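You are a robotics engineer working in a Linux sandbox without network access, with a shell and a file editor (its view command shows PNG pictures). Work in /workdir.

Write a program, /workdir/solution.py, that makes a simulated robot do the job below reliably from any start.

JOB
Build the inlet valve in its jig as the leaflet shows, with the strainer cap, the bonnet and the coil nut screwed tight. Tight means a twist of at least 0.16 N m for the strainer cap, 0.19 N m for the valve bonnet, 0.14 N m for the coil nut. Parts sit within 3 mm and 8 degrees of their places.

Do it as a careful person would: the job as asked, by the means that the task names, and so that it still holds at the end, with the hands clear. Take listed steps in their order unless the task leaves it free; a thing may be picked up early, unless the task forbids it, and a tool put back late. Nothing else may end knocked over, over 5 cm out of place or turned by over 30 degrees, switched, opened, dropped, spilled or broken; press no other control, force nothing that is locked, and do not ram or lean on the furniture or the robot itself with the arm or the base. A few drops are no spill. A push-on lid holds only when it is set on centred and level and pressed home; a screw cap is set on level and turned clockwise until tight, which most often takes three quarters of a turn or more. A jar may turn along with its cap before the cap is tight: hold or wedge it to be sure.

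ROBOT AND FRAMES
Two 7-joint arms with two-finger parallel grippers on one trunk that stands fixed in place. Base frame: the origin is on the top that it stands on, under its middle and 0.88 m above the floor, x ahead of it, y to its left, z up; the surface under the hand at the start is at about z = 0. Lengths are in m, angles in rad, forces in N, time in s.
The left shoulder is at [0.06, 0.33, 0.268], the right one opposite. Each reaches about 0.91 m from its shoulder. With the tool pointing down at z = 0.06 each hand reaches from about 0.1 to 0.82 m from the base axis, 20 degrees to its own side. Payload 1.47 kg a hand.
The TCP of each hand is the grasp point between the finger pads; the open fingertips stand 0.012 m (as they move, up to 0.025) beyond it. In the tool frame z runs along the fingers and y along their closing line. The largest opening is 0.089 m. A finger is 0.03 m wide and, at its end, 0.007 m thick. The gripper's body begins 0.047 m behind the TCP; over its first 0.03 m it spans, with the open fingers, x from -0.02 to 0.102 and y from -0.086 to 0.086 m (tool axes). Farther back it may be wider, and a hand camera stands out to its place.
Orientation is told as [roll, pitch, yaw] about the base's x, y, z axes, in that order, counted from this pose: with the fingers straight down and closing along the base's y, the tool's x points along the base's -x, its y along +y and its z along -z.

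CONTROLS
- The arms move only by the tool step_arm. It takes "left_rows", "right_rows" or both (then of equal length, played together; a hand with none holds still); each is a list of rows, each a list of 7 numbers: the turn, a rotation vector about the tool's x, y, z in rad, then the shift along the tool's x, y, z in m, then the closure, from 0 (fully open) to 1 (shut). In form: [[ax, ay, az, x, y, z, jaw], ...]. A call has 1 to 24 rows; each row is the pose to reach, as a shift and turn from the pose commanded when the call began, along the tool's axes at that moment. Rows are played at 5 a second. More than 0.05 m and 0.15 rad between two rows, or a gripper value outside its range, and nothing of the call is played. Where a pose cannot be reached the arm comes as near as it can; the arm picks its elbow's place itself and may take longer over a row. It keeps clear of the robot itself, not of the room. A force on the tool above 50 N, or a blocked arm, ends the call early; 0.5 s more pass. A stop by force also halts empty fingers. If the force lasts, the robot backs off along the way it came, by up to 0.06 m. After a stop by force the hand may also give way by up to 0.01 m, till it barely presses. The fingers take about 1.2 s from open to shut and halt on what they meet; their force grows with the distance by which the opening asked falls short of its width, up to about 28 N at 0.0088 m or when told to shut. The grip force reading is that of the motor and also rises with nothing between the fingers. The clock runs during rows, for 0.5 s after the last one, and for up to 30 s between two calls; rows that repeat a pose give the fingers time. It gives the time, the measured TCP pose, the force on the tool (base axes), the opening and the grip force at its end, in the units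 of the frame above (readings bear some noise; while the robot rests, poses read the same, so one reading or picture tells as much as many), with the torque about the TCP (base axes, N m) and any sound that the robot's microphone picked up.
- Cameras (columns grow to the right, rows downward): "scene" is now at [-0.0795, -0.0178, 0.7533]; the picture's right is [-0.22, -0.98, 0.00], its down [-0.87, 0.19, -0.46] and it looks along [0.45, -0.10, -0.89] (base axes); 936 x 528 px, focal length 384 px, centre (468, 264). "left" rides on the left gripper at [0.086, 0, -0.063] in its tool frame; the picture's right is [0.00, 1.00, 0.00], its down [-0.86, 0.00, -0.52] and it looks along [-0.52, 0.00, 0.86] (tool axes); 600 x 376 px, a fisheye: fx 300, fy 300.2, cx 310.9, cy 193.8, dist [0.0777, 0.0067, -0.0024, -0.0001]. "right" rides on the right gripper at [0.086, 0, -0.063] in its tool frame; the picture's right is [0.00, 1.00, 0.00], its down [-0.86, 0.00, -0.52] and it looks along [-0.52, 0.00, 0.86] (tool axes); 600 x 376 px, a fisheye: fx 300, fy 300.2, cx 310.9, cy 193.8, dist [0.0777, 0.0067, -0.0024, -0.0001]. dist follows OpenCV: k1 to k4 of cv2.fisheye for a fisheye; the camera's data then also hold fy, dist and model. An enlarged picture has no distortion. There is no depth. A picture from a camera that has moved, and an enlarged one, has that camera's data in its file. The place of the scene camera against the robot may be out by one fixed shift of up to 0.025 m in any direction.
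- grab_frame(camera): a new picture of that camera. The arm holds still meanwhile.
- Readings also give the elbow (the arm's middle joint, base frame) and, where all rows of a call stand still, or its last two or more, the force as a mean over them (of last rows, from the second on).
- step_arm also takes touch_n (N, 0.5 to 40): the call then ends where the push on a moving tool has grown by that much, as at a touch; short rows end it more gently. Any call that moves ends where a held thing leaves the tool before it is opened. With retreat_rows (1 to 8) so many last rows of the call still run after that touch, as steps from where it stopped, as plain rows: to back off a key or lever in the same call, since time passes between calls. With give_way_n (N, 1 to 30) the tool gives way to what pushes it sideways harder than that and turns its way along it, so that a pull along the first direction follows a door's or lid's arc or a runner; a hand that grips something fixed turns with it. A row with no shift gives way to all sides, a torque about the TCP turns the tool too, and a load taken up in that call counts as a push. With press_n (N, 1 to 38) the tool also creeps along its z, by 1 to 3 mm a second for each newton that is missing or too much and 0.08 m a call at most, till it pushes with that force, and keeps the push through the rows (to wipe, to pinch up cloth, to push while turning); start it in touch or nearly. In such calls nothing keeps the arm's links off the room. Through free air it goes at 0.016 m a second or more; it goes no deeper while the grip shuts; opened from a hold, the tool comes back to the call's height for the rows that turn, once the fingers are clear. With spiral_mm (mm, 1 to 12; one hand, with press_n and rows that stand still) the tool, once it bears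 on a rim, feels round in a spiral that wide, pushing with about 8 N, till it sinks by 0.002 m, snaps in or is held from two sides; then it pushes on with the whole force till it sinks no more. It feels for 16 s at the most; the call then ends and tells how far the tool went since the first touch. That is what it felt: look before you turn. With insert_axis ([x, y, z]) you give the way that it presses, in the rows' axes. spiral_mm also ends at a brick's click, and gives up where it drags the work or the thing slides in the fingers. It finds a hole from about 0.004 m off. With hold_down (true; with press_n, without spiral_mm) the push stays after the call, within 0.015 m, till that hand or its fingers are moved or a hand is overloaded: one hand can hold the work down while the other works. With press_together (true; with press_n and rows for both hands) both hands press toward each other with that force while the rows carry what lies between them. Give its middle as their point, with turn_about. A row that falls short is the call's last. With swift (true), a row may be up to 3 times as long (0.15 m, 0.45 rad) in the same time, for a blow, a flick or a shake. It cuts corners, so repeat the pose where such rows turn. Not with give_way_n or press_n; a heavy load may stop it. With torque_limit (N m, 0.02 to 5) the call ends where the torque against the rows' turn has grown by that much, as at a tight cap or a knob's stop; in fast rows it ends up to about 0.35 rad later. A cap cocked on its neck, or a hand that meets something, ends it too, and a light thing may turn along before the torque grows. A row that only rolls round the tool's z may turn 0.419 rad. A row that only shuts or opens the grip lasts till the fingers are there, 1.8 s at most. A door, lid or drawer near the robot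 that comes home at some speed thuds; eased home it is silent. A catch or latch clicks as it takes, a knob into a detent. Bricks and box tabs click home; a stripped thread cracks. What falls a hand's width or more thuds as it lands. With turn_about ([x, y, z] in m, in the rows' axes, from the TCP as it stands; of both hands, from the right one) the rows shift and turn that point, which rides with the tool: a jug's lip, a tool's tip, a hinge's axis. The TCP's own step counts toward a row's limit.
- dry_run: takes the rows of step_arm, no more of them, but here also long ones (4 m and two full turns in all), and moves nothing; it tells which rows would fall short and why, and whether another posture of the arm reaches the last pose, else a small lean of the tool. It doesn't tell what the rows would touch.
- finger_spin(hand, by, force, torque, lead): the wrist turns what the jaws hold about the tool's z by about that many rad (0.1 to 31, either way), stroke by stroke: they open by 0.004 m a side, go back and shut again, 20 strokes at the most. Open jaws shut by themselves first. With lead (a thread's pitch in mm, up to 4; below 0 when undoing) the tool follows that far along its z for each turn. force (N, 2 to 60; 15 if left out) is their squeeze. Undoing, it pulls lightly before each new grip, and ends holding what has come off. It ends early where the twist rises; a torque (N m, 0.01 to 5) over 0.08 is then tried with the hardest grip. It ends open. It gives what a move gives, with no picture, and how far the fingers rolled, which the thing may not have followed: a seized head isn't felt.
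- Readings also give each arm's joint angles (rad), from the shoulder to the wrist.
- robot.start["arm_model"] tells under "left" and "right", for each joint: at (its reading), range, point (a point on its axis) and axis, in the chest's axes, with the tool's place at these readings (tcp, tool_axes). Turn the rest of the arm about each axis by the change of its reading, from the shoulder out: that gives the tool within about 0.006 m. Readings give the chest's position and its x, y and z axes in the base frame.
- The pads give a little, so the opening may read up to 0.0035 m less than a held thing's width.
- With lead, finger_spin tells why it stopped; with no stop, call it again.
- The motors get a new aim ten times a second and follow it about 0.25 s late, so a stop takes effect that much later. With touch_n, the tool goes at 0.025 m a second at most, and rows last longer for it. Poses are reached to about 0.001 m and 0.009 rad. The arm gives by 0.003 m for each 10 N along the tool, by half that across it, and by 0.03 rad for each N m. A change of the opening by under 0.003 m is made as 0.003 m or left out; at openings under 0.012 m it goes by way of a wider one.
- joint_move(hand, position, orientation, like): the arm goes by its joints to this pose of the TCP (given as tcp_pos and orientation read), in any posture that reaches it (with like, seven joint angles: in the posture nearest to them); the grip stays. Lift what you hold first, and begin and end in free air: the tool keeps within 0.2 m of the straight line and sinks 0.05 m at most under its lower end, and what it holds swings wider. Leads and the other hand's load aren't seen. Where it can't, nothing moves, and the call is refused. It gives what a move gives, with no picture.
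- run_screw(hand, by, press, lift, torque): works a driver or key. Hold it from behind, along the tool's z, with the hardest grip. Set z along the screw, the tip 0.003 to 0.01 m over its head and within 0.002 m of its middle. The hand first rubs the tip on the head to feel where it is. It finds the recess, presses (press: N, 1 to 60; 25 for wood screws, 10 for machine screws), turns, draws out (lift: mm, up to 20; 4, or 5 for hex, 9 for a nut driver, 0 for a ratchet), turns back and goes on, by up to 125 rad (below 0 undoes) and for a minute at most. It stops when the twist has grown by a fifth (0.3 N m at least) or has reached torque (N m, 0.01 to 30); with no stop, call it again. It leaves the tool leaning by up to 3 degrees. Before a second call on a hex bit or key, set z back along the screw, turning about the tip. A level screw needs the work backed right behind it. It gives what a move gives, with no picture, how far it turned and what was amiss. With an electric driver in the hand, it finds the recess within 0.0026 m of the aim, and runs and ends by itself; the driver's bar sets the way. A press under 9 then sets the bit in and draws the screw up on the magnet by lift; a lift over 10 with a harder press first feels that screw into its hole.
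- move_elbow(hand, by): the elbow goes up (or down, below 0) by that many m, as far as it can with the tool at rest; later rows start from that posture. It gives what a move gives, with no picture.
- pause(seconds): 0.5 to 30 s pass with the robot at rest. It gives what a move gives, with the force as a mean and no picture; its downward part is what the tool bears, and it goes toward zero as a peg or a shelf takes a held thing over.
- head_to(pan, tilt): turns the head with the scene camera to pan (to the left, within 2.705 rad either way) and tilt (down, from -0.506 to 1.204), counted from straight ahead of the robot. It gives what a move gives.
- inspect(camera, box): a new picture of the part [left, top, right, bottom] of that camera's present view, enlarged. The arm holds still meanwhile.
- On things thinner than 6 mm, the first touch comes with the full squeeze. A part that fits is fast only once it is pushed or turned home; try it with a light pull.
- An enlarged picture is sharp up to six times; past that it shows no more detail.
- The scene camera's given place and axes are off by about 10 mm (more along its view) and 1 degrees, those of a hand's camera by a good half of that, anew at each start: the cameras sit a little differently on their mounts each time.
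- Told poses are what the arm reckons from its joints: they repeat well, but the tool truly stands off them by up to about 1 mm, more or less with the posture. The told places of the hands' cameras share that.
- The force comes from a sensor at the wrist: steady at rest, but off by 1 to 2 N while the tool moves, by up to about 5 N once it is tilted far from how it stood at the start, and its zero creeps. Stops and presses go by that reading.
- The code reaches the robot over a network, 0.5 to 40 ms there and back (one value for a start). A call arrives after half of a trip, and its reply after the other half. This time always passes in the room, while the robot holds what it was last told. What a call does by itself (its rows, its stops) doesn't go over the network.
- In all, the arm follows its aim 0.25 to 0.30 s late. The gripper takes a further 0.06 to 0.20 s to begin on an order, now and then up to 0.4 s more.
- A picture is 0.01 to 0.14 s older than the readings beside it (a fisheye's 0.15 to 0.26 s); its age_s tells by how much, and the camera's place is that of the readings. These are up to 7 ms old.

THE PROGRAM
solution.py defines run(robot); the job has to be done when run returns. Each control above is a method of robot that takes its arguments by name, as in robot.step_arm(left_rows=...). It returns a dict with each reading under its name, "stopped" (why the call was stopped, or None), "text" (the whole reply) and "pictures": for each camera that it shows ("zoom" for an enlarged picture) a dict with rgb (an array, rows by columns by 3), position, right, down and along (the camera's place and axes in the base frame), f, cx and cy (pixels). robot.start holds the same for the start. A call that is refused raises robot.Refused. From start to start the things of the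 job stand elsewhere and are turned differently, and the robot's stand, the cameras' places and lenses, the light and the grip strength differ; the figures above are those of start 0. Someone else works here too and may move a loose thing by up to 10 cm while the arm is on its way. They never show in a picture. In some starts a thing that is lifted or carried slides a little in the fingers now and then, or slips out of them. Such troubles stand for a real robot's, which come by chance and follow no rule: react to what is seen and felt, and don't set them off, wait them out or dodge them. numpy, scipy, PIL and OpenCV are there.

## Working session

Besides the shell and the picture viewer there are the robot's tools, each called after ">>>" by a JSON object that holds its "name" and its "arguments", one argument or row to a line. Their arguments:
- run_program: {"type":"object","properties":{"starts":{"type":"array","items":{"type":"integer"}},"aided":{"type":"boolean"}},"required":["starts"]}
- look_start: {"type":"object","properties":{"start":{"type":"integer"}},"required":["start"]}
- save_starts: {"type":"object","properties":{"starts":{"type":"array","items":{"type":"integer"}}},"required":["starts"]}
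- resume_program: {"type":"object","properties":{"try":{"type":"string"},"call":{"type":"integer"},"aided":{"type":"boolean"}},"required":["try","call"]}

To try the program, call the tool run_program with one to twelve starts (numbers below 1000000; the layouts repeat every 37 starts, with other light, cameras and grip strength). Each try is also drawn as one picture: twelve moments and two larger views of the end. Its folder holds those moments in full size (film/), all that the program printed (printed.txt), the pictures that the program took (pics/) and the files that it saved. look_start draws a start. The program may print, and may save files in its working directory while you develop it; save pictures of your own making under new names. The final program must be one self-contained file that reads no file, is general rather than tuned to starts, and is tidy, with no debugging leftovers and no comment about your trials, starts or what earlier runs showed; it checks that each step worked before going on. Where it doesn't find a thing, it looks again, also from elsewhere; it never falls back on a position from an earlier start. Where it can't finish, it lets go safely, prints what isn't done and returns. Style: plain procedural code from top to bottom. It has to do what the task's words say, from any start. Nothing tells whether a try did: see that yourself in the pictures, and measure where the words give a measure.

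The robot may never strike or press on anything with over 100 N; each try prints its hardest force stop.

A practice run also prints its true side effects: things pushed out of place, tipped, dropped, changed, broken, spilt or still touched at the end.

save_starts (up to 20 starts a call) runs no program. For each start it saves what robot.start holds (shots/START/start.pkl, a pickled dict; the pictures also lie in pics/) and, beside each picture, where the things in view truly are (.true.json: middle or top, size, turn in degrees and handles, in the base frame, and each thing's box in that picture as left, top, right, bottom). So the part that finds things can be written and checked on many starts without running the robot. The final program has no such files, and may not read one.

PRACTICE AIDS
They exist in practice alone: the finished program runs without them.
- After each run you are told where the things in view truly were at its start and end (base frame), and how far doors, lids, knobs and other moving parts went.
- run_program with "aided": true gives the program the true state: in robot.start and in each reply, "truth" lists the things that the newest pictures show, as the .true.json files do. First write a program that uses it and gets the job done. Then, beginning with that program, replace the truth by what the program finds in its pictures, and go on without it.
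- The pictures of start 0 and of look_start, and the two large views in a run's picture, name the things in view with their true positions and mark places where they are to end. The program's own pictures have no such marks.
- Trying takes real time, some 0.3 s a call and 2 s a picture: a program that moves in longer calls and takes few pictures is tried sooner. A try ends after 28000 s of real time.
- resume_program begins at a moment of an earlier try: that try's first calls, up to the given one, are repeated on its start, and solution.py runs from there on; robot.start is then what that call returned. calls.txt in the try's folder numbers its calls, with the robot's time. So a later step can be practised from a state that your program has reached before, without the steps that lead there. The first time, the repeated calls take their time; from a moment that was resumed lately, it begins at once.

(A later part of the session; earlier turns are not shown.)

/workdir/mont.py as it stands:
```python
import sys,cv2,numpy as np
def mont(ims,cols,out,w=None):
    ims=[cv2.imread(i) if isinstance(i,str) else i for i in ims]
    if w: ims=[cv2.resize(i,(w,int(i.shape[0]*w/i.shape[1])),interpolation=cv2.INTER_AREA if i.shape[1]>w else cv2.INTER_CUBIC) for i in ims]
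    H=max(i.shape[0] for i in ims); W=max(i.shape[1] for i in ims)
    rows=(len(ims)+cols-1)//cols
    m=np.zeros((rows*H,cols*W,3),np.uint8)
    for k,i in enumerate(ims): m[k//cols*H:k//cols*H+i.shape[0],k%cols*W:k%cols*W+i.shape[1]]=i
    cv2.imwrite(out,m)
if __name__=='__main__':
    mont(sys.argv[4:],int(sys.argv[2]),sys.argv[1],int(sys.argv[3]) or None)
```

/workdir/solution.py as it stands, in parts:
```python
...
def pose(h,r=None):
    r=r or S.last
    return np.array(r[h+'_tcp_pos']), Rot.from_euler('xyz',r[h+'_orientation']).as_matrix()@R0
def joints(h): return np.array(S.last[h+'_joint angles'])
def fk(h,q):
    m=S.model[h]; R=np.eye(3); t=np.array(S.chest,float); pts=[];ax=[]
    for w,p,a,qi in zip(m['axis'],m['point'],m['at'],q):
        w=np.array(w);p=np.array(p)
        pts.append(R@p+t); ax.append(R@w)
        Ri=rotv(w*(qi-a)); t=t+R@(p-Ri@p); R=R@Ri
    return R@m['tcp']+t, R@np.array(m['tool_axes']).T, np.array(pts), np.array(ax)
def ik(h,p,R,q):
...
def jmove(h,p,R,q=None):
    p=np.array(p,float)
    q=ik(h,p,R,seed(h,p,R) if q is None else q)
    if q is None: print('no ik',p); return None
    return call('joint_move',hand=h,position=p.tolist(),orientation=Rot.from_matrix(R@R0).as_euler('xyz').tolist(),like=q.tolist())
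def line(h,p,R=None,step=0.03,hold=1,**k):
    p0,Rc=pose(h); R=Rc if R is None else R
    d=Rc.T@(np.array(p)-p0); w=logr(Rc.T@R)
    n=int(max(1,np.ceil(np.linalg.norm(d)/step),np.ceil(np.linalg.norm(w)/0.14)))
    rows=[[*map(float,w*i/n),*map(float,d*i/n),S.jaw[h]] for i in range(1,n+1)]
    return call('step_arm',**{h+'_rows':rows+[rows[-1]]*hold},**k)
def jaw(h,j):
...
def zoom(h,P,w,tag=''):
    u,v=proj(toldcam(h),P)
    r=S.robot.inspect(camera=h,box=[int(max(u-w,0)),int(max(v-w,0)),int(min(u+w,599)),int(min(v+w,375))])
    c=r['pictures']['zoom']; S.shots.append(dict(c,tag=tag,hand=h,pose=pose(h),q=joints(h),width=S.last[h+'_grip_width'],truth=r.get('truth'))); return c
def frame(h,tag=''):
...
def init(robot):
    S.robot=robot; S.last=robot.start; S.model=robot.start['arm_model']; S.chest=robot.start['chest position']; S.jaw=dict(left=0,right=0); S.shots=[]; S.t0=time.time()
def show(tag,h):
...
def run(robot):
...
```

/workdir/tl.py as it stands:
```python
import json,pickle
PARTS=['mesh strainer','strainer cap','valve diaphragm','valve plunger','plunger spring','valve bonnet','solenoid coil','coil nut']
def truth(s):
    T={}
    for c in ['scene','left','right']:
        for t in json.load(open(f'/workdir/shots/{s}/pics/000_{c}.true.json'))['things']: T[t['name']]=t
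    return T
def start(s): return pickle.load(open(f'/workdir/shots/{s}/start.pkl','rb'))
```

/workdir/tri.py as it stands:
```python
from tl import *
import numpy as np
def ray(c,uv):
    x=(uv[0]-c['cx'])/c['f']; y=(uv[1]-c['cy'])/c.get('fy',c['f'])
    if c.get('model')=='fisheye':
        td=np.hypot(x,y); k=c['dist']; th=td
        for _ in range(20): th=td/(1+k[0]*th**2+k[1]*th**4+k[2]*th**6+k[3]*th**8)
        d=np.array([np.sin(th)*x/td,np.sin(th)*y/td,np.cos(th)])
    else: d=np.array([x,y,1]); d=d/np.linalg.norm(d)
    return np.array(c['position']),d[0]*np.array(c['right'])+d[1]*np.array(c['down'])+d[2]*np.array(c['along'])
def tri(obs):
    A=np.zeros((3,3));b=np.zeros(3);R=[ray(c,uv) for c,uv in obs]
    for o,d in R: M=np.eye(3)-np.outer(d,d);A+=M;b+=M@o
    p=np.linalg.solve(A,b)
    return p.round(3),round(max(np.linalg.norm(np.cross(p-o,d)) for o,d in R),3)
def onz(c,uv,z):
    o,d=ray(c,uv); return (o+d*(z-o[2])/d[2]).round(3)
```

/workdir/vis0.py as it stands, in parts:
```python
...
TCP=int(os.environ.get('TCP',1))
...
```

```bash
cd /workdir
cat > src/10_head.py <<'E'
"""Builds the inlet valve in its jig, part by part, in the order of the leaflet.

All parts are bodies of revolution. They are found and measured by fitting their outlines to
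pictures of the hand cameras, stood upright on the kit board where they lie or lean, taken from
above and put into their seats by feel. Poses are 4 x 4 matrices, lengths are in metres.
"""
from types import SimpleNamespace

import cv2
import numpy as np
from scipy.spatial.transform import Rotation

MM = 0.001
DEG = np.pi / 180
UP = np.array([0.0, 0.0, 1.0])
HANDS = ("right", "left")

cell = SimpleNamespace()  # what is known of the robot and the bench; filled in by run()


class Trouble(Exception):
    """A step didn't work; the text says what was seen or felt."""


# ---------------------------------------------------------------- frames

def turn(vector):
    """Rotation matrices of rotation vectors."""
    vector = np.asarray(vector, float)
    return Rotation.from_rotvec(vector.reshape(-1, 3)).as_matrix().reshape(vector.shape + (3,))


def turn_vector(axes):
    """Rotation vectors of rotation matrices."""
    return Rotation.from_matrix(axes.reshape(-1, 3, 3)).as_rotvec().reshape(axes.shape[:-1])


def frame(place=(0, 0, 0), axes=np.eye(3)):
    """Poses from places and axes."""
    place = np.asarray(place, float)
    pose = np.zeros(np.broadcast_shapes(place.shape[:-1], axes.shape[:-2]) + (4, 4))
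    pose[..., :3, :3], pose[..., :3, 3], pose[..., 3, 3] = axes, place, 1
    return pose


def spin(angle):
    """Poses turned about z."""
    return frame(axes=turn(np.multiply.outer(angle, UP)))


def nudge(step):
    """The pose of a shift (first three numbers) and a rotation vector (last three)."""
    return frame(step[..., :3], turn(step[..., 3:6]))


def inverse(pose):
    return np.linalg.inv(pose)


def carry(pose, points):
    """Points (n x 3) as they lie once their frame is at each of the poses."""
    return points @ np.swapaxes(pose[..., :3, :3], -1, -2) + pose[..., None, :3, 3]


def raised(pose, height):
    return frame(height * UP) @ pose


def length(vector):
    return np.linalg.norm(vector, axis=-1)


def unit(vector):
    return vector / (length(vector)[..., None] + 1e-12)


def along(place, axis):
    """The pose at a place whose z runs along an axis, by the least turn from upright."""
    axis = unit(np.asarray(axis, float))
    hinge = unit(np.cross(UP, axis) + [1e-9, 0, 0])
    return frame(place, turn(hinge * np.arccos(np.clip(axis[..., 2:], -1, 1))))


def tilt(pose):
    """The angle between a pose's z and the vertical."""
    return np.arccos(np.clip(pose[..., 2, 2], -1, 1))


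def between(start, end, shares):
    """Poses on the straight way from one pose to another."""
    step = inverse(start) @ end
    return start @ nudge(np.multiply.outer(shares, np.r_[step[:3, 3], turn_vector(step[:3, :3])]))

E
cat > src/30_room.py <<'E'

# ---------------------------------------------------------------- solids and clearance

BOARD_HALF = np.array([0.14, 0.24])
BOARD_TOP = 0.012

# Fixed things, as spans of x, y and z from the middle of the kit board.
FIXTURES = [
    (-0.140, 0.140, -0.240, 0.240, -0.050, 0.012),  # kit board
    (-1.000, 1.000, -1.500, 1.500, -0.050, 0.000),  # bench
    (-0.067, -0.003, -0.086, 0.088, 0.000, 0.031),  # jig
    (-0.050, -0.020, -0.077, 0.079, 0.000, 0.039),  # pipe of the valve body
    (-0.112, 0.160, 0.283, 0.640, 0.050, 0.110),  # carton
    (-0.112, 0.300, 0.390, 0.640, 0.000, 0.060),  # frame under the carton
    (0.021, 0.082, -0.450, -0.285, 0.193, 0.530),  # control box
    (0.002, 0.030, -0.430, -0.303, 0.222, 0.385),  # its knobs
    (0.030, 0.100, -0.395, -0.325, 0.000, 0.200),  # its post
    (-0.062, 0.450, -0.312, -0.290, 0.030, 0.056),  # water pipe
    (0.015, 0.045, -0.315, -0.285, 0.000, 0.062),  # its clamp
    (-0.075, -0.025, -0.480, -0.300, 0.000, 0.072),  # water valve
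    (-0.135, -0.050, -0.367, -0.343, 0.055, 0.076),  # its lever
    (-0.045, 0.450, -0.900, -0.465, 0.000, 0.700),  # humidifier
    (-0.092, -0.040, -0.535, -0.500, 0.190, 0.370),  # its handle
]


def block(pose, half, rounded=False):
    """A box, or a cylinder along z, as one row: inverse pose, half sizes, kind."""
    return np.r_[inverse(pose)[:3].ravel(), half, rounded]


def span_block(pose, span):
    low, high = np.array(span[::2]), np.array(span[1::2])
    return block(pose @ frame((low + high) / 2), (high - low) / 2)


def rod(start, end, radius):
    start, end = np.asarray(start, float), np.asarray(end, float)
    return block(along((start + end) / 2, end - start), [radius, radius, length(end - start) / 2], True)


def gaps(balls, solids):
    """The least distance from each set of balls (... x n x 4) to each solid."""
    solids = np.asarray(solids, np.float32)
    to_solid = solids[:, :12].reshape(-1, 4)
    points = balls[..., :3].astype(np.float32)
    local = np.abs(points @ to_solid[:, :3].T + to_solid[:, 3])
    x, y, z = local[..., 0::3], local[..., 1::3], local[..., 2::3] - solids[:, 14]
    rounded = solids[:, 15] > 0
    x, y = np.where(rounded, np.hypot(x, y), x) - solids[:, 12], np.where(rounded, -1, y - solids[:, 13])
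    outside = np.sqrt(np.maximum(x, 0) ** 2 + np.maximum(y, 0) ** 2 + np.maximum(z, 0) ** 2)
    inside = np.minimum(np.maximum(np.maximum(x, y), z), 0)
    return (outside + inside - balls[..., 3:]).min(-2)


def carry_balls(pose, balls):
    points = carry(pose, balls[:, :3])
    return np.concatenate([points, np.broadcast_to(balls[:, 3:], points.shape[:-1] + (1,))], -1)


def fingertip(opening):
    """How far the fingertips stand beyond the TCP."""
    return np.sqrt(0.055 ** 2 - (opening / 2 - 0.0089) ** 2) - 0.0296


def finger_balls(opening):
    """Points on the two fingers, in tool axes."""
    layers = [(0, 0), (0, 7), (6, 0), (6, 7), (11, 0), (11, 14), (20, 0), (20, 14), (30, 0), (30, 14),
              (41, 0), (41, 16)]
    return np.array([(x * MM, side * (opening / 2 + out * MM), fingertip(opening) - back * MM, 0)
                     for side in (-1, 1) for back, out in layers
                     for x in np.linspace(-15, 15, 7 if back == 0 else 3)])


def hand_balls(opening):
    """Balls that cover the hand behind its fingers, with room to spare, in tool axes."""
    y, z = opening / 2 / MM, fingertip(opening) / MM
    knuckles = [(x, side * (y + out), z - back, 13) for side in (-1, 1) for x in (-6, 6)
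                for out, back in ((10, 46), (23, 59), (37, 72), (24, 90))]
    body = [(x, y, -58, 15) for x in (-14, 0, 14) for y in (-40, -20, 0, 20, 40)]
    body += [(0, y, z, 36) for y in (-24, 0, 24) for z in (-90, -122)]
    body += [(-45, y, z, 17) for y in (-7, 7) for z in (-95, -112)]
    camera = [(92, 0, -72, 26), (70, 0, -95, 16), (50, 0, -112, 16)]
    wrist = [(0, 0, -160, 54), (0, 0, -190, 48), (0, 0, -225, 48), (0, 0, -255, 50)]
    return np.array(knuckles + body + camera + wrist) * MM


def link_balls(points, axes):
    """Balls that cover the wrist joint, forearm and elbow, from the joints' points and axes."""
    wrist, elbow, across = points[..., 5, :], points[..., 3, :], axes[..., 5, :]
    centres = [wrist - 0.03 * across, wrist + 0.03 * across]
    centres += [wrist + share * (elbow - wrist) for share in (0.2, 0.4, 0.6, 0.8, 1.0)]
    radii = np.array([0.055, 0.055, 0.07, 0.07, 0.075, 0.08, 0.09])[:, None]
    centres = np.stack(centres, -2)
    return np.concatenate([centres, np.broadcast_to(radii, centres.shape[:-1] + (1,))], -1)


def robot_solids(hand):
    """The parts of the robot that a hand has to keep off: the mast, both columns, the other arm."""
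    other = other_hand(hand)
    pose, points, _ = chain(other, joints(other))
    solids = [rod((0, 0, 0), (0, 0, 0.8), 0.05)]
    for shoulder, bulge in ((chain(hand, joints(hand))[1][0], 0.09), (points[0], 0.12)):
        solids += [rod(shoulder * [1, 1, 0], shoulder, 0.062),
                   rod(shoulder - 0.07 * UP, shoulder + 0.06 * UP, bulge)]
    solids += [rod(points[0], points[2], 0.09), rod(points[2], points[5], 0.09),
               rod(points[5], points[6], 0.07), span_block(pose, (-0.06, 0.11, -0.09, 0.09, -0.3, 0.025))]
    return solids


def room_solids():
    """The fixed things around the board, and the leaflet."""
    if cell.board is None:
        return [span_block(frame(), (0.1, 1.0, -1.0, 0.7, 0, 0.24))]
    solids = [span_block(cell.board, span) for span in FIXTURES]
    solids += [rod(*carry(cell.board, np.array([[x, y, 0], [x, y, top]])), radius)
               for x, y, radius, top in HOLDERS]
    lean = frame(axes=turn([0, 20 * DEG, 0]))
    return solids + [span_block(cell.leaflet @ lean, (0, 0.05, -0.22, 0.22, 0, 0.29))]


def obstacles(hand, skip=()):
    """All that a hand has to keep clear of, less the named parts."""
    solids = room_solids() + robot_solids(hand)
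    for name, pose in cell.poses.items():
        if name not in skip:
            solids += part_solids(name, pose)
    return np.array(solids)

E
cat > src/40_arm.py <<'E'

# ---------------------------------------------------------------- arms

TOOL_DOWN = np.diag([-1.0, 1.0, -1.0])
WIDEST = 0.0888


def other_hand(hand):
    return HANDS[1 - HANDS.index(hand)]


def order(control, **arguments):
    """Calls a control of the robot and keeps its readings."""
    reply = getattr(cell.robot, control)(**arguments)
    if "t" in reply:
        cell.reading = reply
    return reply


def tool(hand):
    """The measured pose of a hand."""
    axes = Rotation.from_euler("xyz", cell.reading[hand + "_orientation"]).as_matrix()
    return frame(cell.reading[hand + "_tcp_pos"], axes @ TOOL_DOWN)


def joints(hand):
    return np.array(cell.reading[hand + "_joint angles"])


def opening(hand):
    return cell.reading[hand + "_grip_width"]


def pointing_down(place, yaw, pitch=0.0):
    """Tool poses with the fingers down; pitch leans them towards the camera's side."""
    lean = turn(np.multiply.outer(pitch, [0, 1, 0]))
    return frame(place, spin(yaw)[..., :3, :3] @ TOOL_DOWN @ lean)


def chain(hand, angles):
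    """The tool pose and the joints' points and axes for sets of joint angles."""
    model = cell.robot.start["arm_model"][hand]
    pose = frame(np.broadcast_to(cell.robot.start["chest position"], angles.shape[:-1] + (3,)))
    axes, points = unit(np.array(model["axis"])), np.array(model["point"])
    turns = turn((angles - model["at"])[..., None] * axes)
    steps = frame(points - (turns @ points[..., None])[..., 0], turns)
    poses = []
    for joint in range(7):
        poses.append(pose)
        pose = pose @ steps[..., joint, :, :]
    poses = np.stack(poses, -3)
    return (pose @ frame(model["tcp"], np.array(model["tool_axes"]).T),
            (poses[..., :3, :3] @ points[..., None])[..., 0] + poses[..., :3, 3],
            (poses[..., :3, :3] @ axes[..., None])[..., 0])


def solve(hand, poses, angles):
    """Joint angles near the given ones that reach the poses, and which of them do."""
    low, high = np.array(cell.robot.start["arm_model"][hand]["range"]).T
    angles = np.array(np.broadcast_to(angles, poses.shape[:-2] + (7,)))
    swivel = angles[..., 2:3].copy()
    for _ in range(25):
        pose, points, axes = chain(hand, angles)
        twist = turn_vector(poses[..., :3, :3] @ np.swapaxes(pose[..., :3, :3], -1, -2))
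        error = np.concatenate([poses[..., :3, 3] - pose[..., :3, 3], 0.3 * twist,
                                0.01 * (swivel - angles[..., 2:3])], -1)
        slopes = np.concatenate([np.cross(axes, pose[..., None, :3, 3] - points), 0.3 * axes,
                                 np.broadcast_to(0.01 * np.eye(7)[:, 2:3], axes.shape[:-1] + (1,))], -1)
        normal = slopes @ np.swapaxes(slopes, -1, -2) + 2e-5 * np.eye(7)
        step = np.linalg.solve(normal, slopes @ error[..., None])[..., 0]
        largest = np.abs(step).max(-1, keepdims=True)
        angles = np.clip(angles + step / np.maximum(1, largest / 0.4), low + 0.08, high - 0.08)
        if largest.max() < 1e-3:
            break
    return angles, (length(error[..., :6]) < 1 * MM) & (angles[..., 3] > 0.65)


def postures(hand, poses):
    """Elbow-up joint angles for tool poses, and which of them reach."""
    model = cell.robot.start["arm_model"][hand]
    sense = np.sign(model["axis"][0][2])
    wrist = poses[..., :3, 3] - 0.25 * poses[..., :3, 2] - model["point"][0]
    heading = np.arctan2(wrist[..., 1], wrist[..., 0])
    angles = np.zeros(heading.shape + (7,)) + [0, -0.2, 0, 2.2, 0, 1.0, 0]
    angles[..., 0] = sense * heading
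    pose, _, axes = chain(hand, angles)
    level = along(UP, -poses[..., :3, 2])[..., :3, :3] @ pose[..., :3, 0:1]
    sine = (np.cross(level[..., 0], poses[..., :3, 0]) * poses[..., :3, 2]).sum(-1)
    roll = np.arctan2(sine, (level[..., 0] * poses[..., :3, 0]).sum(-1))
    angles[..., 6] = roll * np.sign((axes[..., 6, :] * pose[..., :3, 2]).sum(-1))
    return solve(hand, poses, angles)


def arm_gaps(hand, angles, solids, balls):
    """Distances to each solid from an arm whose hand is covered by the given balls."""
    pose, points, axes = chain(hand, angles)
    return gaps(np.concatenate([carry_balls(pose, balls), link_balls(points, axes)], -2), solids)


def moving_balls(hand):
    """Balls that cover a hand as it is now, and what it holds, for moves through free air."""
    fingers = finger_balls(opening(hand))[::3] + [0, 0, 0, 6 * MM]
    balls = [fingers, hand_balls(opening(hand))]
    if cell.held and cell.held.hand == hand:
        balls.append(carry_balls(cell.held.pose, part_balls(cell.held.name)) + [0, 0, 0, 4 * MM])
    return np.vstack(balls)


def route(hand, goal, solids):
    """Postures to pass on a clear way to a goal posture, or None."""
    start, balls = joints(hand), moving_balls(hand)
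    low, high = np.array(cell.robot.start["arm_model"][hand]["range"]).T
    least = np.minimum(arm_gaps(hand, np.array([start, goal]), solids, balls).min(0), 3 * MM) - 1 * MM

    def clear(one, two):
        count = int((np.abs(two - one) * [1, 1, 1, 1, 0.7, 0.7, 0.3]).sum() / 0.04) + 2
        way = np.linspace(one, two, count)
        return all((arm_gaps(hand, part, solids, balls) > least).all()
                   for part in (way[count // 2::count], way[::5], way))

    if clear(start, goal):
        return [goal]
    chance = np.random.default_rng(0)
    ahead, behind = [[start]], [[goal]]
    for attempt in range(400):
        spread = (0.15 + attempt / 250) * np.array([0.6, 1, 0.5, 1, 0.5, 0.8, 1.5])
        via = start + chance.uniform() * (goal - start) + chance.normal(0, spread)
        via = np.clip(via, low + 0.1, high - 0.1)
        pose = chain(hand, via)[0]
        if pose[2, 2] > -0.2 or (arm_gaps(hand, via, solids, balls) < 10 * MM).any():
            continue
        found = []
        for ways in (ahead, behind):
            nearest = sorted(ways[1:], key=lambda way: length(way[-1] - via))
            way = next((way for way in ways[:1] + nearest[:2] if clear(way[-1], via)), None)
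            if way:
                ways.append(way + [via])
            found.append(way)
        if all(found):
            return found[0][1:] + [via] + found[1][::-1]
    return None


def travel(hand, pose, angles):
    """Moves an arm by its joints, round the obstacles, to a pose in the given posture."""
    way = route(hand, angles, obstacles(hand))
    if way is None:
        raise Trouble(f"no clear way for the {hand} arm")
    for via in way:
        start = joints(hand)
        count = int(np.abs(via - start)[:6].max() / 0.8) + 1
        for step in np.linspace(start, via, count + 1)[1:]:
            aim = pose if np.allclose(step, angles) else chain(hand, step)[0]
            try:
                reply = order("joint_move", hand=hand, position=aim[:3, 3].tolist(), like=step.tolist(),
                              orientation=Rotation.from_matrix(aim[:3, :3] @ TOOL_DOWN).as_euler("xyz").tolist())
            except cell.robot.Refused as refusal:
                raise Trouble(f"the {hand} arm can't go there: {refusal}") from None
            cell.aim[hand] = aim
            if reply["stopped"]:
                cell.aim[hand] = tool(hand)
                raise Trouble(reply["stopped"])


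def play(hand, poses, **options):
    """Plays poses as rows of one call; gives the reason if it was stopped."""
    steps = inverse(cell.aim[hand]) @ poses
    rows = np.c_[turn_vector(steps[:, :3, :3]), steps[:, :3, 3], np.full(len(steps), cell.closure[hand])]
    reply = order("step_arm", **{hand + "_rows": rows.tolist()}, **options)
    cell.aim[hand] = poses[-1]
    if reply["stopped"] or "press_n" in options or length(tool(hand)[:3, 3] - poses[-1, :3, 3]) > 3 * MM:
        cell.aim[hand] = tool(hand)
    return reply["stopped"]


def glide(hand, goal, pace=0.025, **options):
    """Moves a hand straight to a pose by so many metres a row; gives the reason if it was stopped."""
    step = inverse(cell.aim[hand]) @ goal
    count = int(max(length(step[:3, 3]) / pace, length(turn_vector(step[:3, :3])) / 0.13)) + 1
    way = between(cell.aim[hand], goal, np.r_[np.arange(1, count + 1) / count, 1])
    for first in range(0, len(way), 24):
        stopped = play(hand, way[first:first + 24], **options)
        if stopped:
            return stopped
    return None


def set_fingers(hand, width):
    """Drives the fingers to an opening and waits for them."""
    cell.closure[hand] = float(np.clip(1 - width / 0.089, 0, 1))
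    play(hand, np.array([cell.aim[hand]] * 3))

E
cat > build.py <<'E'
import sys,glob
s=''.join(open(f).read() for f in sorted(glob.glob('/workdir/src/*.py')))
for f in sys.argv[1:]: s+='\n'+open(f).read()
open('/workdir/solution.py','w').write(s.rstrip()+'\n')
E
python3 - <<'E'
from tri import *
for s in (3,4,1,12):
    st=start(s); c=st['pictures']['left']
c=start(3)['pictures']['left']; print([onz(c,u,0.018) for u in [(329,33),(224,138),(180,140)]])
c=start(4)['pictures']['left']; print([onz(c,u,0.018) for u in [(204,96),(154,101)]])
c=start(23)['pictures']['left']; print([onz(c,u,0.018) for u in [(206,26),(128,132),(94,135)]])
E
```

```text
[array([0.239, 0.069, 0.018]), array([ 0.383, -0.084,  0.018]), array([ 0.384, -0.155,  0.018])]
[array([ 0.381, -0.078,  0.018]), array([ 0.383, -0.152,  0.018])]
[array([0.242, 0.07 , 0.018]), array([ 0.378, -0.074,  0.018]), array([ 0.379, -0.14 ,  0.018])]
```

```bash
cd /workdir; ls; wc -l src/*.py *.py exp/*.py
```

```text
build.py
cal1.py
exp
mont.py
mount33.npy
pics
runs
shots
solution.py
src
start0
tl.py
tri.py
vis0.py
   93 src/10_head.py
  129 src/30_room.py
  192 src/40_arm.py
    4 build.py
   44 cal1.py
   11 mont.py
   96 solution.py
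    8 tl.py
   17 tri.py
   49 vis0.py
   76 exp/base0.py
   21 exp/e1.py
   29 exp/e2.py
   20 exp/e3.py
  789 total
```

```bash
cd /workdir; cat src/10_head.py src/30_room.py src/40_arm.py
```

```text
"""Builds the inlet valve in its jig, part by part, in the order of the leaflet.

All parts are bodies of revolution. They are found and measured by fitting their outlines to
pictures of the hand cameras, stood upright on the kit board where they lie or lean, taken from
above and put into their seats by feel. Poses are 4 x 4 matrices, lengths are in metres.
"""
from types import SimpleNamespace

import cv2
import numpy as np
from scipy.spatial.transform import Rotation

MM = 0.001
DEG = np.pi / 180
UP = np.array([0.0, 0.0, 1.0])
HANDS = ("right", "left")

cell = SimpleNamespace()  # what is known of the robot and the bench; filled in by run()


class Trouble(Exception):
    """A step didn't work; the text says what was seen or felt."""


# ---------------------------------------------------------------- frames

def turn(vector):
    """Rotation matrices of rotation vectors."""
    vector = np.asarray(vector, float)
    return Rotation.from_rotvec(vector.reshape(-1, 3)).as_matrix().reshape(vector.shape + (3,))


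def turn_vector(axes):
    """Rotation vectors of rotation matrices."""
    return Rotation.from_matrix(axes.reshape(-1, 3, 3)).as_rotvec().reshape(axes.shape[:-1])


def frame(place=(0, 0, 0), axes=np.eye(3)):
    """Poses from places and axes."""
    place = np.asarray(place, float)
    pose = np.zeros(np.broadcast_shapes(place.shape[:-1], axes.shape[:-2]) + (4, 4))
    pose[..., :3, :3], pose[..., :3, 3], pose[..., 3, 3] = axes, place, 1
    return pose


def spin(angle):
    """Poses turned about z."""
    return frame(axes=turn(np.multiply.outer(angle, UP)))


def nudge(step):
    """The pose of a shift (first three numbers) and a rotation vector (last three)."""
    return frame(step[..., :3], turn(step[..., 3:6]))


def inverse(pose):
    return np.linalg.inv(pose)


def carry(pose, points):
    """Points (n x 3) as they lie once their frame is at each of the poses."""
    return points @ np.swapaxes(pose[..., :3, :3], -1, -2) + pose[..., None, :3, 3]


def raised(pose, height):
    return frame(height * UP) @ pose


def length(vector):
    return np.linalg.norm(vector, axis=-1)


def unit(vector):
    return vector / (length(vector)[..., None] + 1e-12)


def along(place, axis):
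    """The pose at a place whose z runs along an axis, by the least turn from upright."""
    axis = unit(np.asarray(axis, float))
    hinge = unit(np.cross(UP, axis) + [1e-9, 0, 0])
    return frame(place, turn(hinge * np.arccos(np.clip(axis[..., 2:], -1, 1))))


def tilt(pose):
    """The angle between a pose's z and the vertical."""
    return np.arccos(np.clip(pose[..., 2, 2], -1, 1))


def between(start, end, shares):
    """Poses on the straight way from one pose to another."""
    step = inverse(start) @ end
    return start @ nudge(np.multiply.outer(shares, np.r_[step[:3, 3], turn_vector(step[:3, :3])]))


# ---------------------------------------------------------------- solids and clearance

BOARD_HALF = np.array([0.14, 0.24])
BOARD_TOP = 0.012

# Fixed things, as spans of x, y and z from the middle of the kit board.
FIXTURES = [
    (-0.140, 0.140, -0.240, 0.240, -0.050, 0.012),  # kit board
    (-1.000, 1.000, -1.500, 1.500, -0.050, 0.000),  # bench
    (-0.067, -0.003, -0.086, 0.088, 0.000, 0.031),  # jig
    (-0.050, -0.020, -0.077, 0.079, 0.000, 0.039),  # pipe of the valve body
    (-0.112, 0.160, 0.283, 0.640, 0.050, 0.110),  # carton
    (-0.112, 0.300, 0.390, 0.640, 0.000, 0.060),  # frame under the carton
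    (0.021, 0.082, -0.450, -0.285, 0.193, 0.530),  # control box
    (0.002, 0.030, -0.430, -0.303, 0.222, 0.385),  # its knobs
    (0.030, 0.100, -0.395, -0.325, 0.000, 0.200),  # its post
    (-0.062, 0.450, -0.312, -0.290, 0.030, 0.056),  # water pipe
    (0.015, 0.045, -0.315, -0.285, 0.000, 0.062),  # its clamp
    (-0.075, -0.025, -0.480, -0.300, 0.000, 0.072),  # water valve
    (-0.135, -0.050, -0.367, -0.343, 0.055, 0.076),  # its lever
    (-0.045, 0.450, -0.900, -0.465, 0.000, 0.700),  # humidifier
    (-0.092, -0.040, -0.535, -0.500, 0.190, 0.370),  # its handle
]


def block(pose, half, rounded=False):
    """A box, or a cylinder along z, as one row: inverse pose, half sizes, kind."""
    return np.r_[inverse(pose)[:3].ravel(), half, rounded]


def span_block(pose, span):
    low, high = np.array(span[::2]), np.array(span[1::2])
    return block(pose @ frame((low + high) / 2), (high - low) / 2)


def rod(start, end, radius):
    start, end = np.asarray(start, float), np.asarray(end, float)
    return block(along((start + end) / 2, end - start), [radius, radius, length(end - start) / 2], True)


def gaps(balls, solids):
    """The least distance from each set of balls (... x n x 4) to each solid."""
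    solids = np.asarray(solids, np.float32)
    to_solid = solids[:, :12].reshape(-1, 4)
    points = balls[..., :3].astype(np.float32)
    local = np.abs(points @ to_solid[:, :3].T + to_solid[:, 3])
    x, y, z = local[..., 0::3], local[..., 1::3], local[..., 2::3] - solids[:, 14]
    rounded = solids[:, 15] > 0
    x, y = np.where(rounded, np.hypot(x, y), x) - solids[:, 12], np.where(rounded, -1, y - solids[:, 13])
    outside = np.sqrt(np.maximum(x, 0) ** 2 + np.maximum(y, 0) ** 2 + np.maximum(z, 0) ** 2)
    inside = np.minimum(np.maximum(np.maximum(x, y), z), 0)
    return (outside + inside - balls[..., 3:]).min(-2)


def carry_balls(pose, balls):
    points = carry(pose, balls[:, :3])
    return np.concatenate([points, np.broadcast_to(balls[:, 3:], points.shape[:-1] + (1,))], -1)


def fingertip(opening):
    """How far the fingertips stand beyond the TCP."""
    return np.sqrt(0.055 ** 2 - (opening / 2 - 0.0089) ** 2) - 0.0296


def finger_balls(opening):
    """Points on the two fingers, in tool axes."""
    layers = [(0, 0), (0, 7), (6, 0), (6, 7), (11, 0), (11, 14), (20, 0), (20, 14), (30, 0), (30, 14),
              (41, 0), (41, 16)]
    return np.array([(x * MM, side * (opening / 2 + out * MM), fingertip(opening) - back * MM, 0)
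                     for side in (-1, 1) for back, out in layers
                     for x in np.linspace(-15, 15, 7 if back == 0 else 3)])


def hand_balls(opening):
    """Balls that cover the hand behind its fingers, with room to spare, in tool axes."""
    y, z = opening / 2 / MM, fingertip(opening) / MM
    knuckles = [(x, side * (y + out), z - back, 13) for side in (-1, 1) for x in (-6, 6)
                for out, back in ((10, 46), (23, 59), (37, 72), (24, 90))]
    body = [(x, y, -58, 15) for x in (-14, 0, 14) for y in (-40, -20, 0, 20, 40)]
    body += [(0, y, z, 36) for y in (-24, 0, 24) for z in (-90, -122)]
    body += [(-45, y, z, 17) for y in (-7, 7) for z in (-95, -112)]
    camera = [(92, 0, -72, 26), (70, 0, -95, 16), (50, 0, -112, 16)]
    wrist = [(0, 0, -160, 54), (0, 0, -190, 48), (0, 0, -225, 48), (0, 0, -255, 50)]
    return np.array(knuckles + body + camera + wrist) * MM


def link_balls(points, axes):
    """Balls that cover the wrist joint, forearm and elbow, from the joints' points and axes."""
    wrist, elbow, across = points[..., 5, :], points[..., 3, :], axes[..., 5, :]
    centres = [wrist - 0.03 * across, wrist + 0.03 * across]
    centres += [wrist + share * (elbow - wrist) for share in (0.2, 0.4, 0.6, 0.8, 1.0)]
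    radii = np.array([0.055, 0.055, 0.07, 0.07, 0.075, 0.08, 0.09])[:, None]
    centres = np.stack(centres, -2)
    return np.concatenate([centres, np.broadcast_to(radii, centres.shape[:-1] + (1,))], -1)


def robot_solids(hand):
    """The parts of the robot that a hand has to keep off: the mast, both columns, the other arm."""
    other = other_hand(hand)
    pose, points, _ = chain(other, joints(other))
    solids = [rod((0, 0, 0), (0, 0, 0.8), 0.05)]
    for shoulder, bulge in ((chain(hand, joints(hand))[1][0], 0.09), (points[0], 0.12)):
        solids += [rod(shoulder * [1, 1, 0], shoulder, 0.062),
                   rod(shoulder - 0.07 * UP, shoulder + 0.06 * UP, bulge)]
    solids += [rod(points[0], points[2], 0.09), rod(points[2], points[5], 0.09),
               rod(points[5], points[6], 0.07), span_block(pose, (-0.06, 0.11, -0.09, 0.09, -0.3, 0.025))]
    return solids


def room_solids():
    """The fixed things around the board, and the leaflet."""
    if cell.board is None:
        return [span_block(frame(), (0.1, 1.0, -1.0, 0.7, 0, 0.24))]
    solids = [span_block(cell.board, span) for span in FIXTURES]
    solids += [rod(*carry(cell.board, np.array([[x, y, 0], [x, y, top]])), radius)
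               for x, y, radius, top in HOLDERS]
    lean = frame(axes=turn([0, 20 * DEG, 0]))
    return solids + [span_block(cell.leaflet @ lean, (0, 0.05, -0.22, 0.22, 0, 0.29))]


def obstacles(hand, skip=()):
    """All that a hand has to keep clear of, less the named parts."""
    solids = room_solids() + robot_solids(hand)
    for name, pose in cell.poses.items():
        if name not in skip:
            solids += part_solids(name, pose)
    return np.array(solids)


# ---------------------------------------------------------------- arms

TOOL_DOWN = np.diag([-1.0, 1.0, -1.0])
WIDEST = 0.0888


def other_hand(hand):
    return HANDS[1 - HANDS.index(hand)]


def order(control, **arguments):
    """Calls a control of the robot and keeps its readings."""
    reply = getattr(cell.robot, control)(**arguments)
    if "t" in reply:
        cell.reading = reply
    return reply


def tool(hand):
    """The measured pose of a hand."""
    axes = Rotation.from_euler("xyz", cell.reading[hand + "_orientation"]).as_matrix()
    return frame(cell.reading[hand + "_tcp_pos"], axes @ TOOL_DOWN)


def joints(hand):
    return np.array(cell.reading[hand + "_joint angles"])


def opening(hand):
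    return cell.reading[hand + "_grip_width"]


def pointing_down(place, yaw, pitch=0.0):
    """Tool poses with the fingers down; pitch leans them towards the camera's side."""
    lean = turn(np.multiply.outer(pitch, [0, 1, 0]))
    return frame(place, spin(yaw)[..., :3, :3] @ TOOL_DOWN @ lean)


def chain(hand, angles):
    """The tool pose and the joints' points and axes for sets of joint angles."""
    model = cell.robot.start["arm_model"][hand]
    pose = frame(np.broadcast_to(cell.robot.start["chest position"], angles.shape[:-1] + (3,)))
    axes, points = unit(np.array(model["axis"])), np.array(model["point"])
    turns = turn((angles - model["at"])[..., None] * axes)
    steps = frame(points - (turns @ points[..., None])[..., 0], turns)
    poses = []
    for joint in range(7):
        poses.append(pose)
        pose = pose @ steps[..., joint, :, :]
    poses = np.stack(poses, -3)
    return (pose @ frame(model["tcp"], np.array(model["tool_axes"]).T),
            (poses[..., :3, :3] @ points[..., None])[..., 0] + poses[..., :3, 3],
            (poses[..., :3, :3] @ axes[..., None])[..., 0])


def solve(hand, poses, angles):
    """Joint angles near the given ones that reach the poses, and which of them do."""
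    low, high = np.array(cell.robot.start["arm_model"][hand]["range"]).T
    angles = np.array(np.broadcast_to(angles, poses.shape[:-2] + (7,)))
    swivel = angles[..., 2:3].copy()
    for _ in range(25):
        pose, points, axes = chain(hand, angles)
        twist = turn_vector(poses[..., :3, :3] @ np.swapaxes(pose[..., :3, :3], -1, -2))
        error = np.concatenate([poses[..., :3, 3] - pose[..., :3, 3], 0.3 * twist,
                                0.01 * (swivel - angles[..., 2:3])], -1)
        slopes = np.concatenate([np.cross(axes, pose[..., None, :3, 3] - points), 0.3 * axes,
                                 np.broadcast_to(0.01 * np.eye(7)[:, 2:3], axes.shape[:-1] + (1,))], -1)
        normal = slopes @ np.swapaxes(slopes, -1, -2) + 2e-5 * np.eye(7)
        step = np.linalg.solve(normal, slopes @ error[..., None])[..., 0]
        largest = np.abs(step).max(-1, keepdims=True)
        angles = np.clip(angles + step / np.maximum(1, largest / 0.4), low + 0.08, high - 0.08)
        if largest.max() < 1e-3:
            break
    return angles, (length(error[..., :6]) < 1 * MM) & (angles[..., 3] > 0.65)


def postures(hand, poses):
    """Elbow-up joint angles for tool poses, and which of them reach."""
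    model = cell.robot.start["arm_model"][hand]
    sense = np.sign(model["axis"][0][2])
    wrist = poses[..., :3, 3] - 0.25 * poses[..., :3, 2] - model["point"][0]
    heading = np.arctan2(wrist[..., 1], wrist[..., 0])
    angles = np.zeros(heading.shape + (7,)) + [0, -0.2, 0, 2.2, 0, 1.0, 0]
    angles[..., 0] = sense * heading
    pose, _, axes = chain(hand, angles)
    level = along(UP, -poses[..., :3, 2])[..., :3, :3] @ pose[..., :3, 0:1]
    sine = (np.cross(level[..., 0], poses[..., :3, 0]) * poses[..., :3, 2]).sum(-1)
    roll = np.arctan2(sine, (level[..., 0] * poses[..., :3, 0]).sum(-1))
    angles[..., 6] = roll * np.sign((axes[..., 6, :] * pose[..., :3, 2]).sum(-1))
    return solve(hand, poses, angles)


def arm_gaps(hand, angles, solids, balls):
    """Distances to each solid from an arm whose hand is covered by the given balls."""
    pose, points, axes = chain(hand, angles)
    return gaps(np.concatenate([carry_balls(pose, balls), link_balls(points, axes)], -2), solids)


def moving_balls(hand):
    """Balls that cover a hand as it is now, and what it holds, for moves through free air."""
    fingers = finger_balls(opening(hand))[::3] + [0, 0, 0, 6 * MM]
    balls = [fingers, hand_balls(opening(hand))]
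    if cell.held and cell.held.hand == hand:
        balls.append(carry_balls(cell.held.pose, part_balls(cell.held.name)) + [0, 0, 0, 4 * MM])
    return np.vstack(balls)


def route(hand, goal, solids):
    """Postures to pass on a clear way to a goal posture, or None."""
    start, balls = joints(hand), moving_balls(hand)
    low, high = np.array(cell.robot.start["arm_model"][hand]["range"]).T
    least = np.minimum(arm_gaps(hand, np.array([start, goal]), solids, balls).min(0), 3 * MM) - 1 * MM

    def clear(one, two):
        count = int((np.abs(two - one) * [1, 1, 1, 1, 0.7, 0.7, 0.3]).sum() / 0.04) + 2
        way = np.linspace(one, two, count)
        return all((arm_gaps(hand, part, solids, balls) > least).all()
                   for part in (way[count // 2::count], way[::5], way))

    if clear(start, goal):
        return [goal]
    chance = np.random.default_rng(0)
    ahead, behind = [[start]], [[goal]]
    for attempt in range(400):
        spread = (0.15 + attempt / 250) * np.array([0.6, 1, 0.5, 1, 0.5, 0.8, 1.5])
        via = start + chance.uniform() * (goal - start) + chance.normal(0, spread)
        via = np.clip(via, low + 0.1, high - 0.1)
        pose = chain(hand, via)[0]
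        if pose[2, 2] > -0.2 or (arm_gaps(hand, via, solids, balls) < 10 * MM).any():
            continue
        found = []
        for ways in (ahead, behind):
            nearest = sorted(ways[1:], key=lambda way: length(way[-1] - via))
            way = next((way for way in ways[:1] + nearest[:2] if clear(way[-1], via)), None)
            if way:
                ways.append(way + [via])
            found.append(way)
        if all(found):
            return found[0][1:] + [via] + found[1][::-1]
    return None


def travel(hand, pose, angles):
    """Moves an arm by its joints, round the obstacles, to a pose in the given posture."""
    way = route(hand, angles, obstacles(hand))
    if way is None:
        raise Trouble(f"no clear way for the {hand} arm")
    for via in way:
        start = joints(hand)
        count = int(np.abs(via - start)[:6].max() / 0.8) + 1
        for step in np.linspace(start, via, count + 1)[1:]:
            aim = pose if np.allclose(step, angles) else chain(hand, step)[0]
            try:
                reply = order("joint_move", hand=hand, position=aim[:3, 3].tolist(), like=step.tolist(),
                              orientation=Rotation.from_matrix(aim[:3, :3] @ TOOL_DOWN).as_euler("xyz").tolist())
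            except cell.robot.Refused as refusal:
                raise Trouble(f"the {hand} arm can't go there: {refusal}") from None
            cell.aim[hand] = aim
            if reply["stopped"]:
                cell.aim[hand] = tool(hand)
                raise Trouble(reply["stopped"])


def play(hand, poses, **options):
    """Plays poses as rows of one call; gives the reason if it was stopped."""
    steps = inverse(cell.aim[hand]) @ poses
    rows = np.c_[turn_vector(steps[:, :3, :3]), steps[:, :3, 3], np.full(len(steps), cell.closure[hand])]
    reply = order("step_arm", **{hand + "_rows": rows.tolist()}, **options)
    cell.aim[hand] = poses[-1]
    if reply["stopped"] or "press_n" in options or length(tool(hand)[:3, 3] - poses[-1, :3, 3]) > 3 * MM:
        cell.aim[hand] = tool(hand)
    return reply["stopped"]


def glide(hand, goal, pace=0.025, **options):
    """Moves a hand straight to a pose by so many metres a row; gives the reason if it was stopped."""
    step = inverse(cell.aim[hand]) @ goal
    count = int(max(length(step[:3, 3]) / pace, length(turn_vector(step[:3, :3])) / 0.13)) + 1
    way = between(cell.aim[hand], goal, np.r_[np.arange(1, count + 1) / count, 1])
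    for first in range(0, len(way), 24):
        stopped = play(hand, way[first:first + 24], **options)
        if stopped:
            return stopped
    return None


def set_fingers(hand, width):
    """Drives the fingers to an opening and waits for them."""
    cell.closure[hand] = float(np.clip(1 - width / 0.089, 0, 1))
    play(hand, np.array([cell.aim[hand]] * 3))
```

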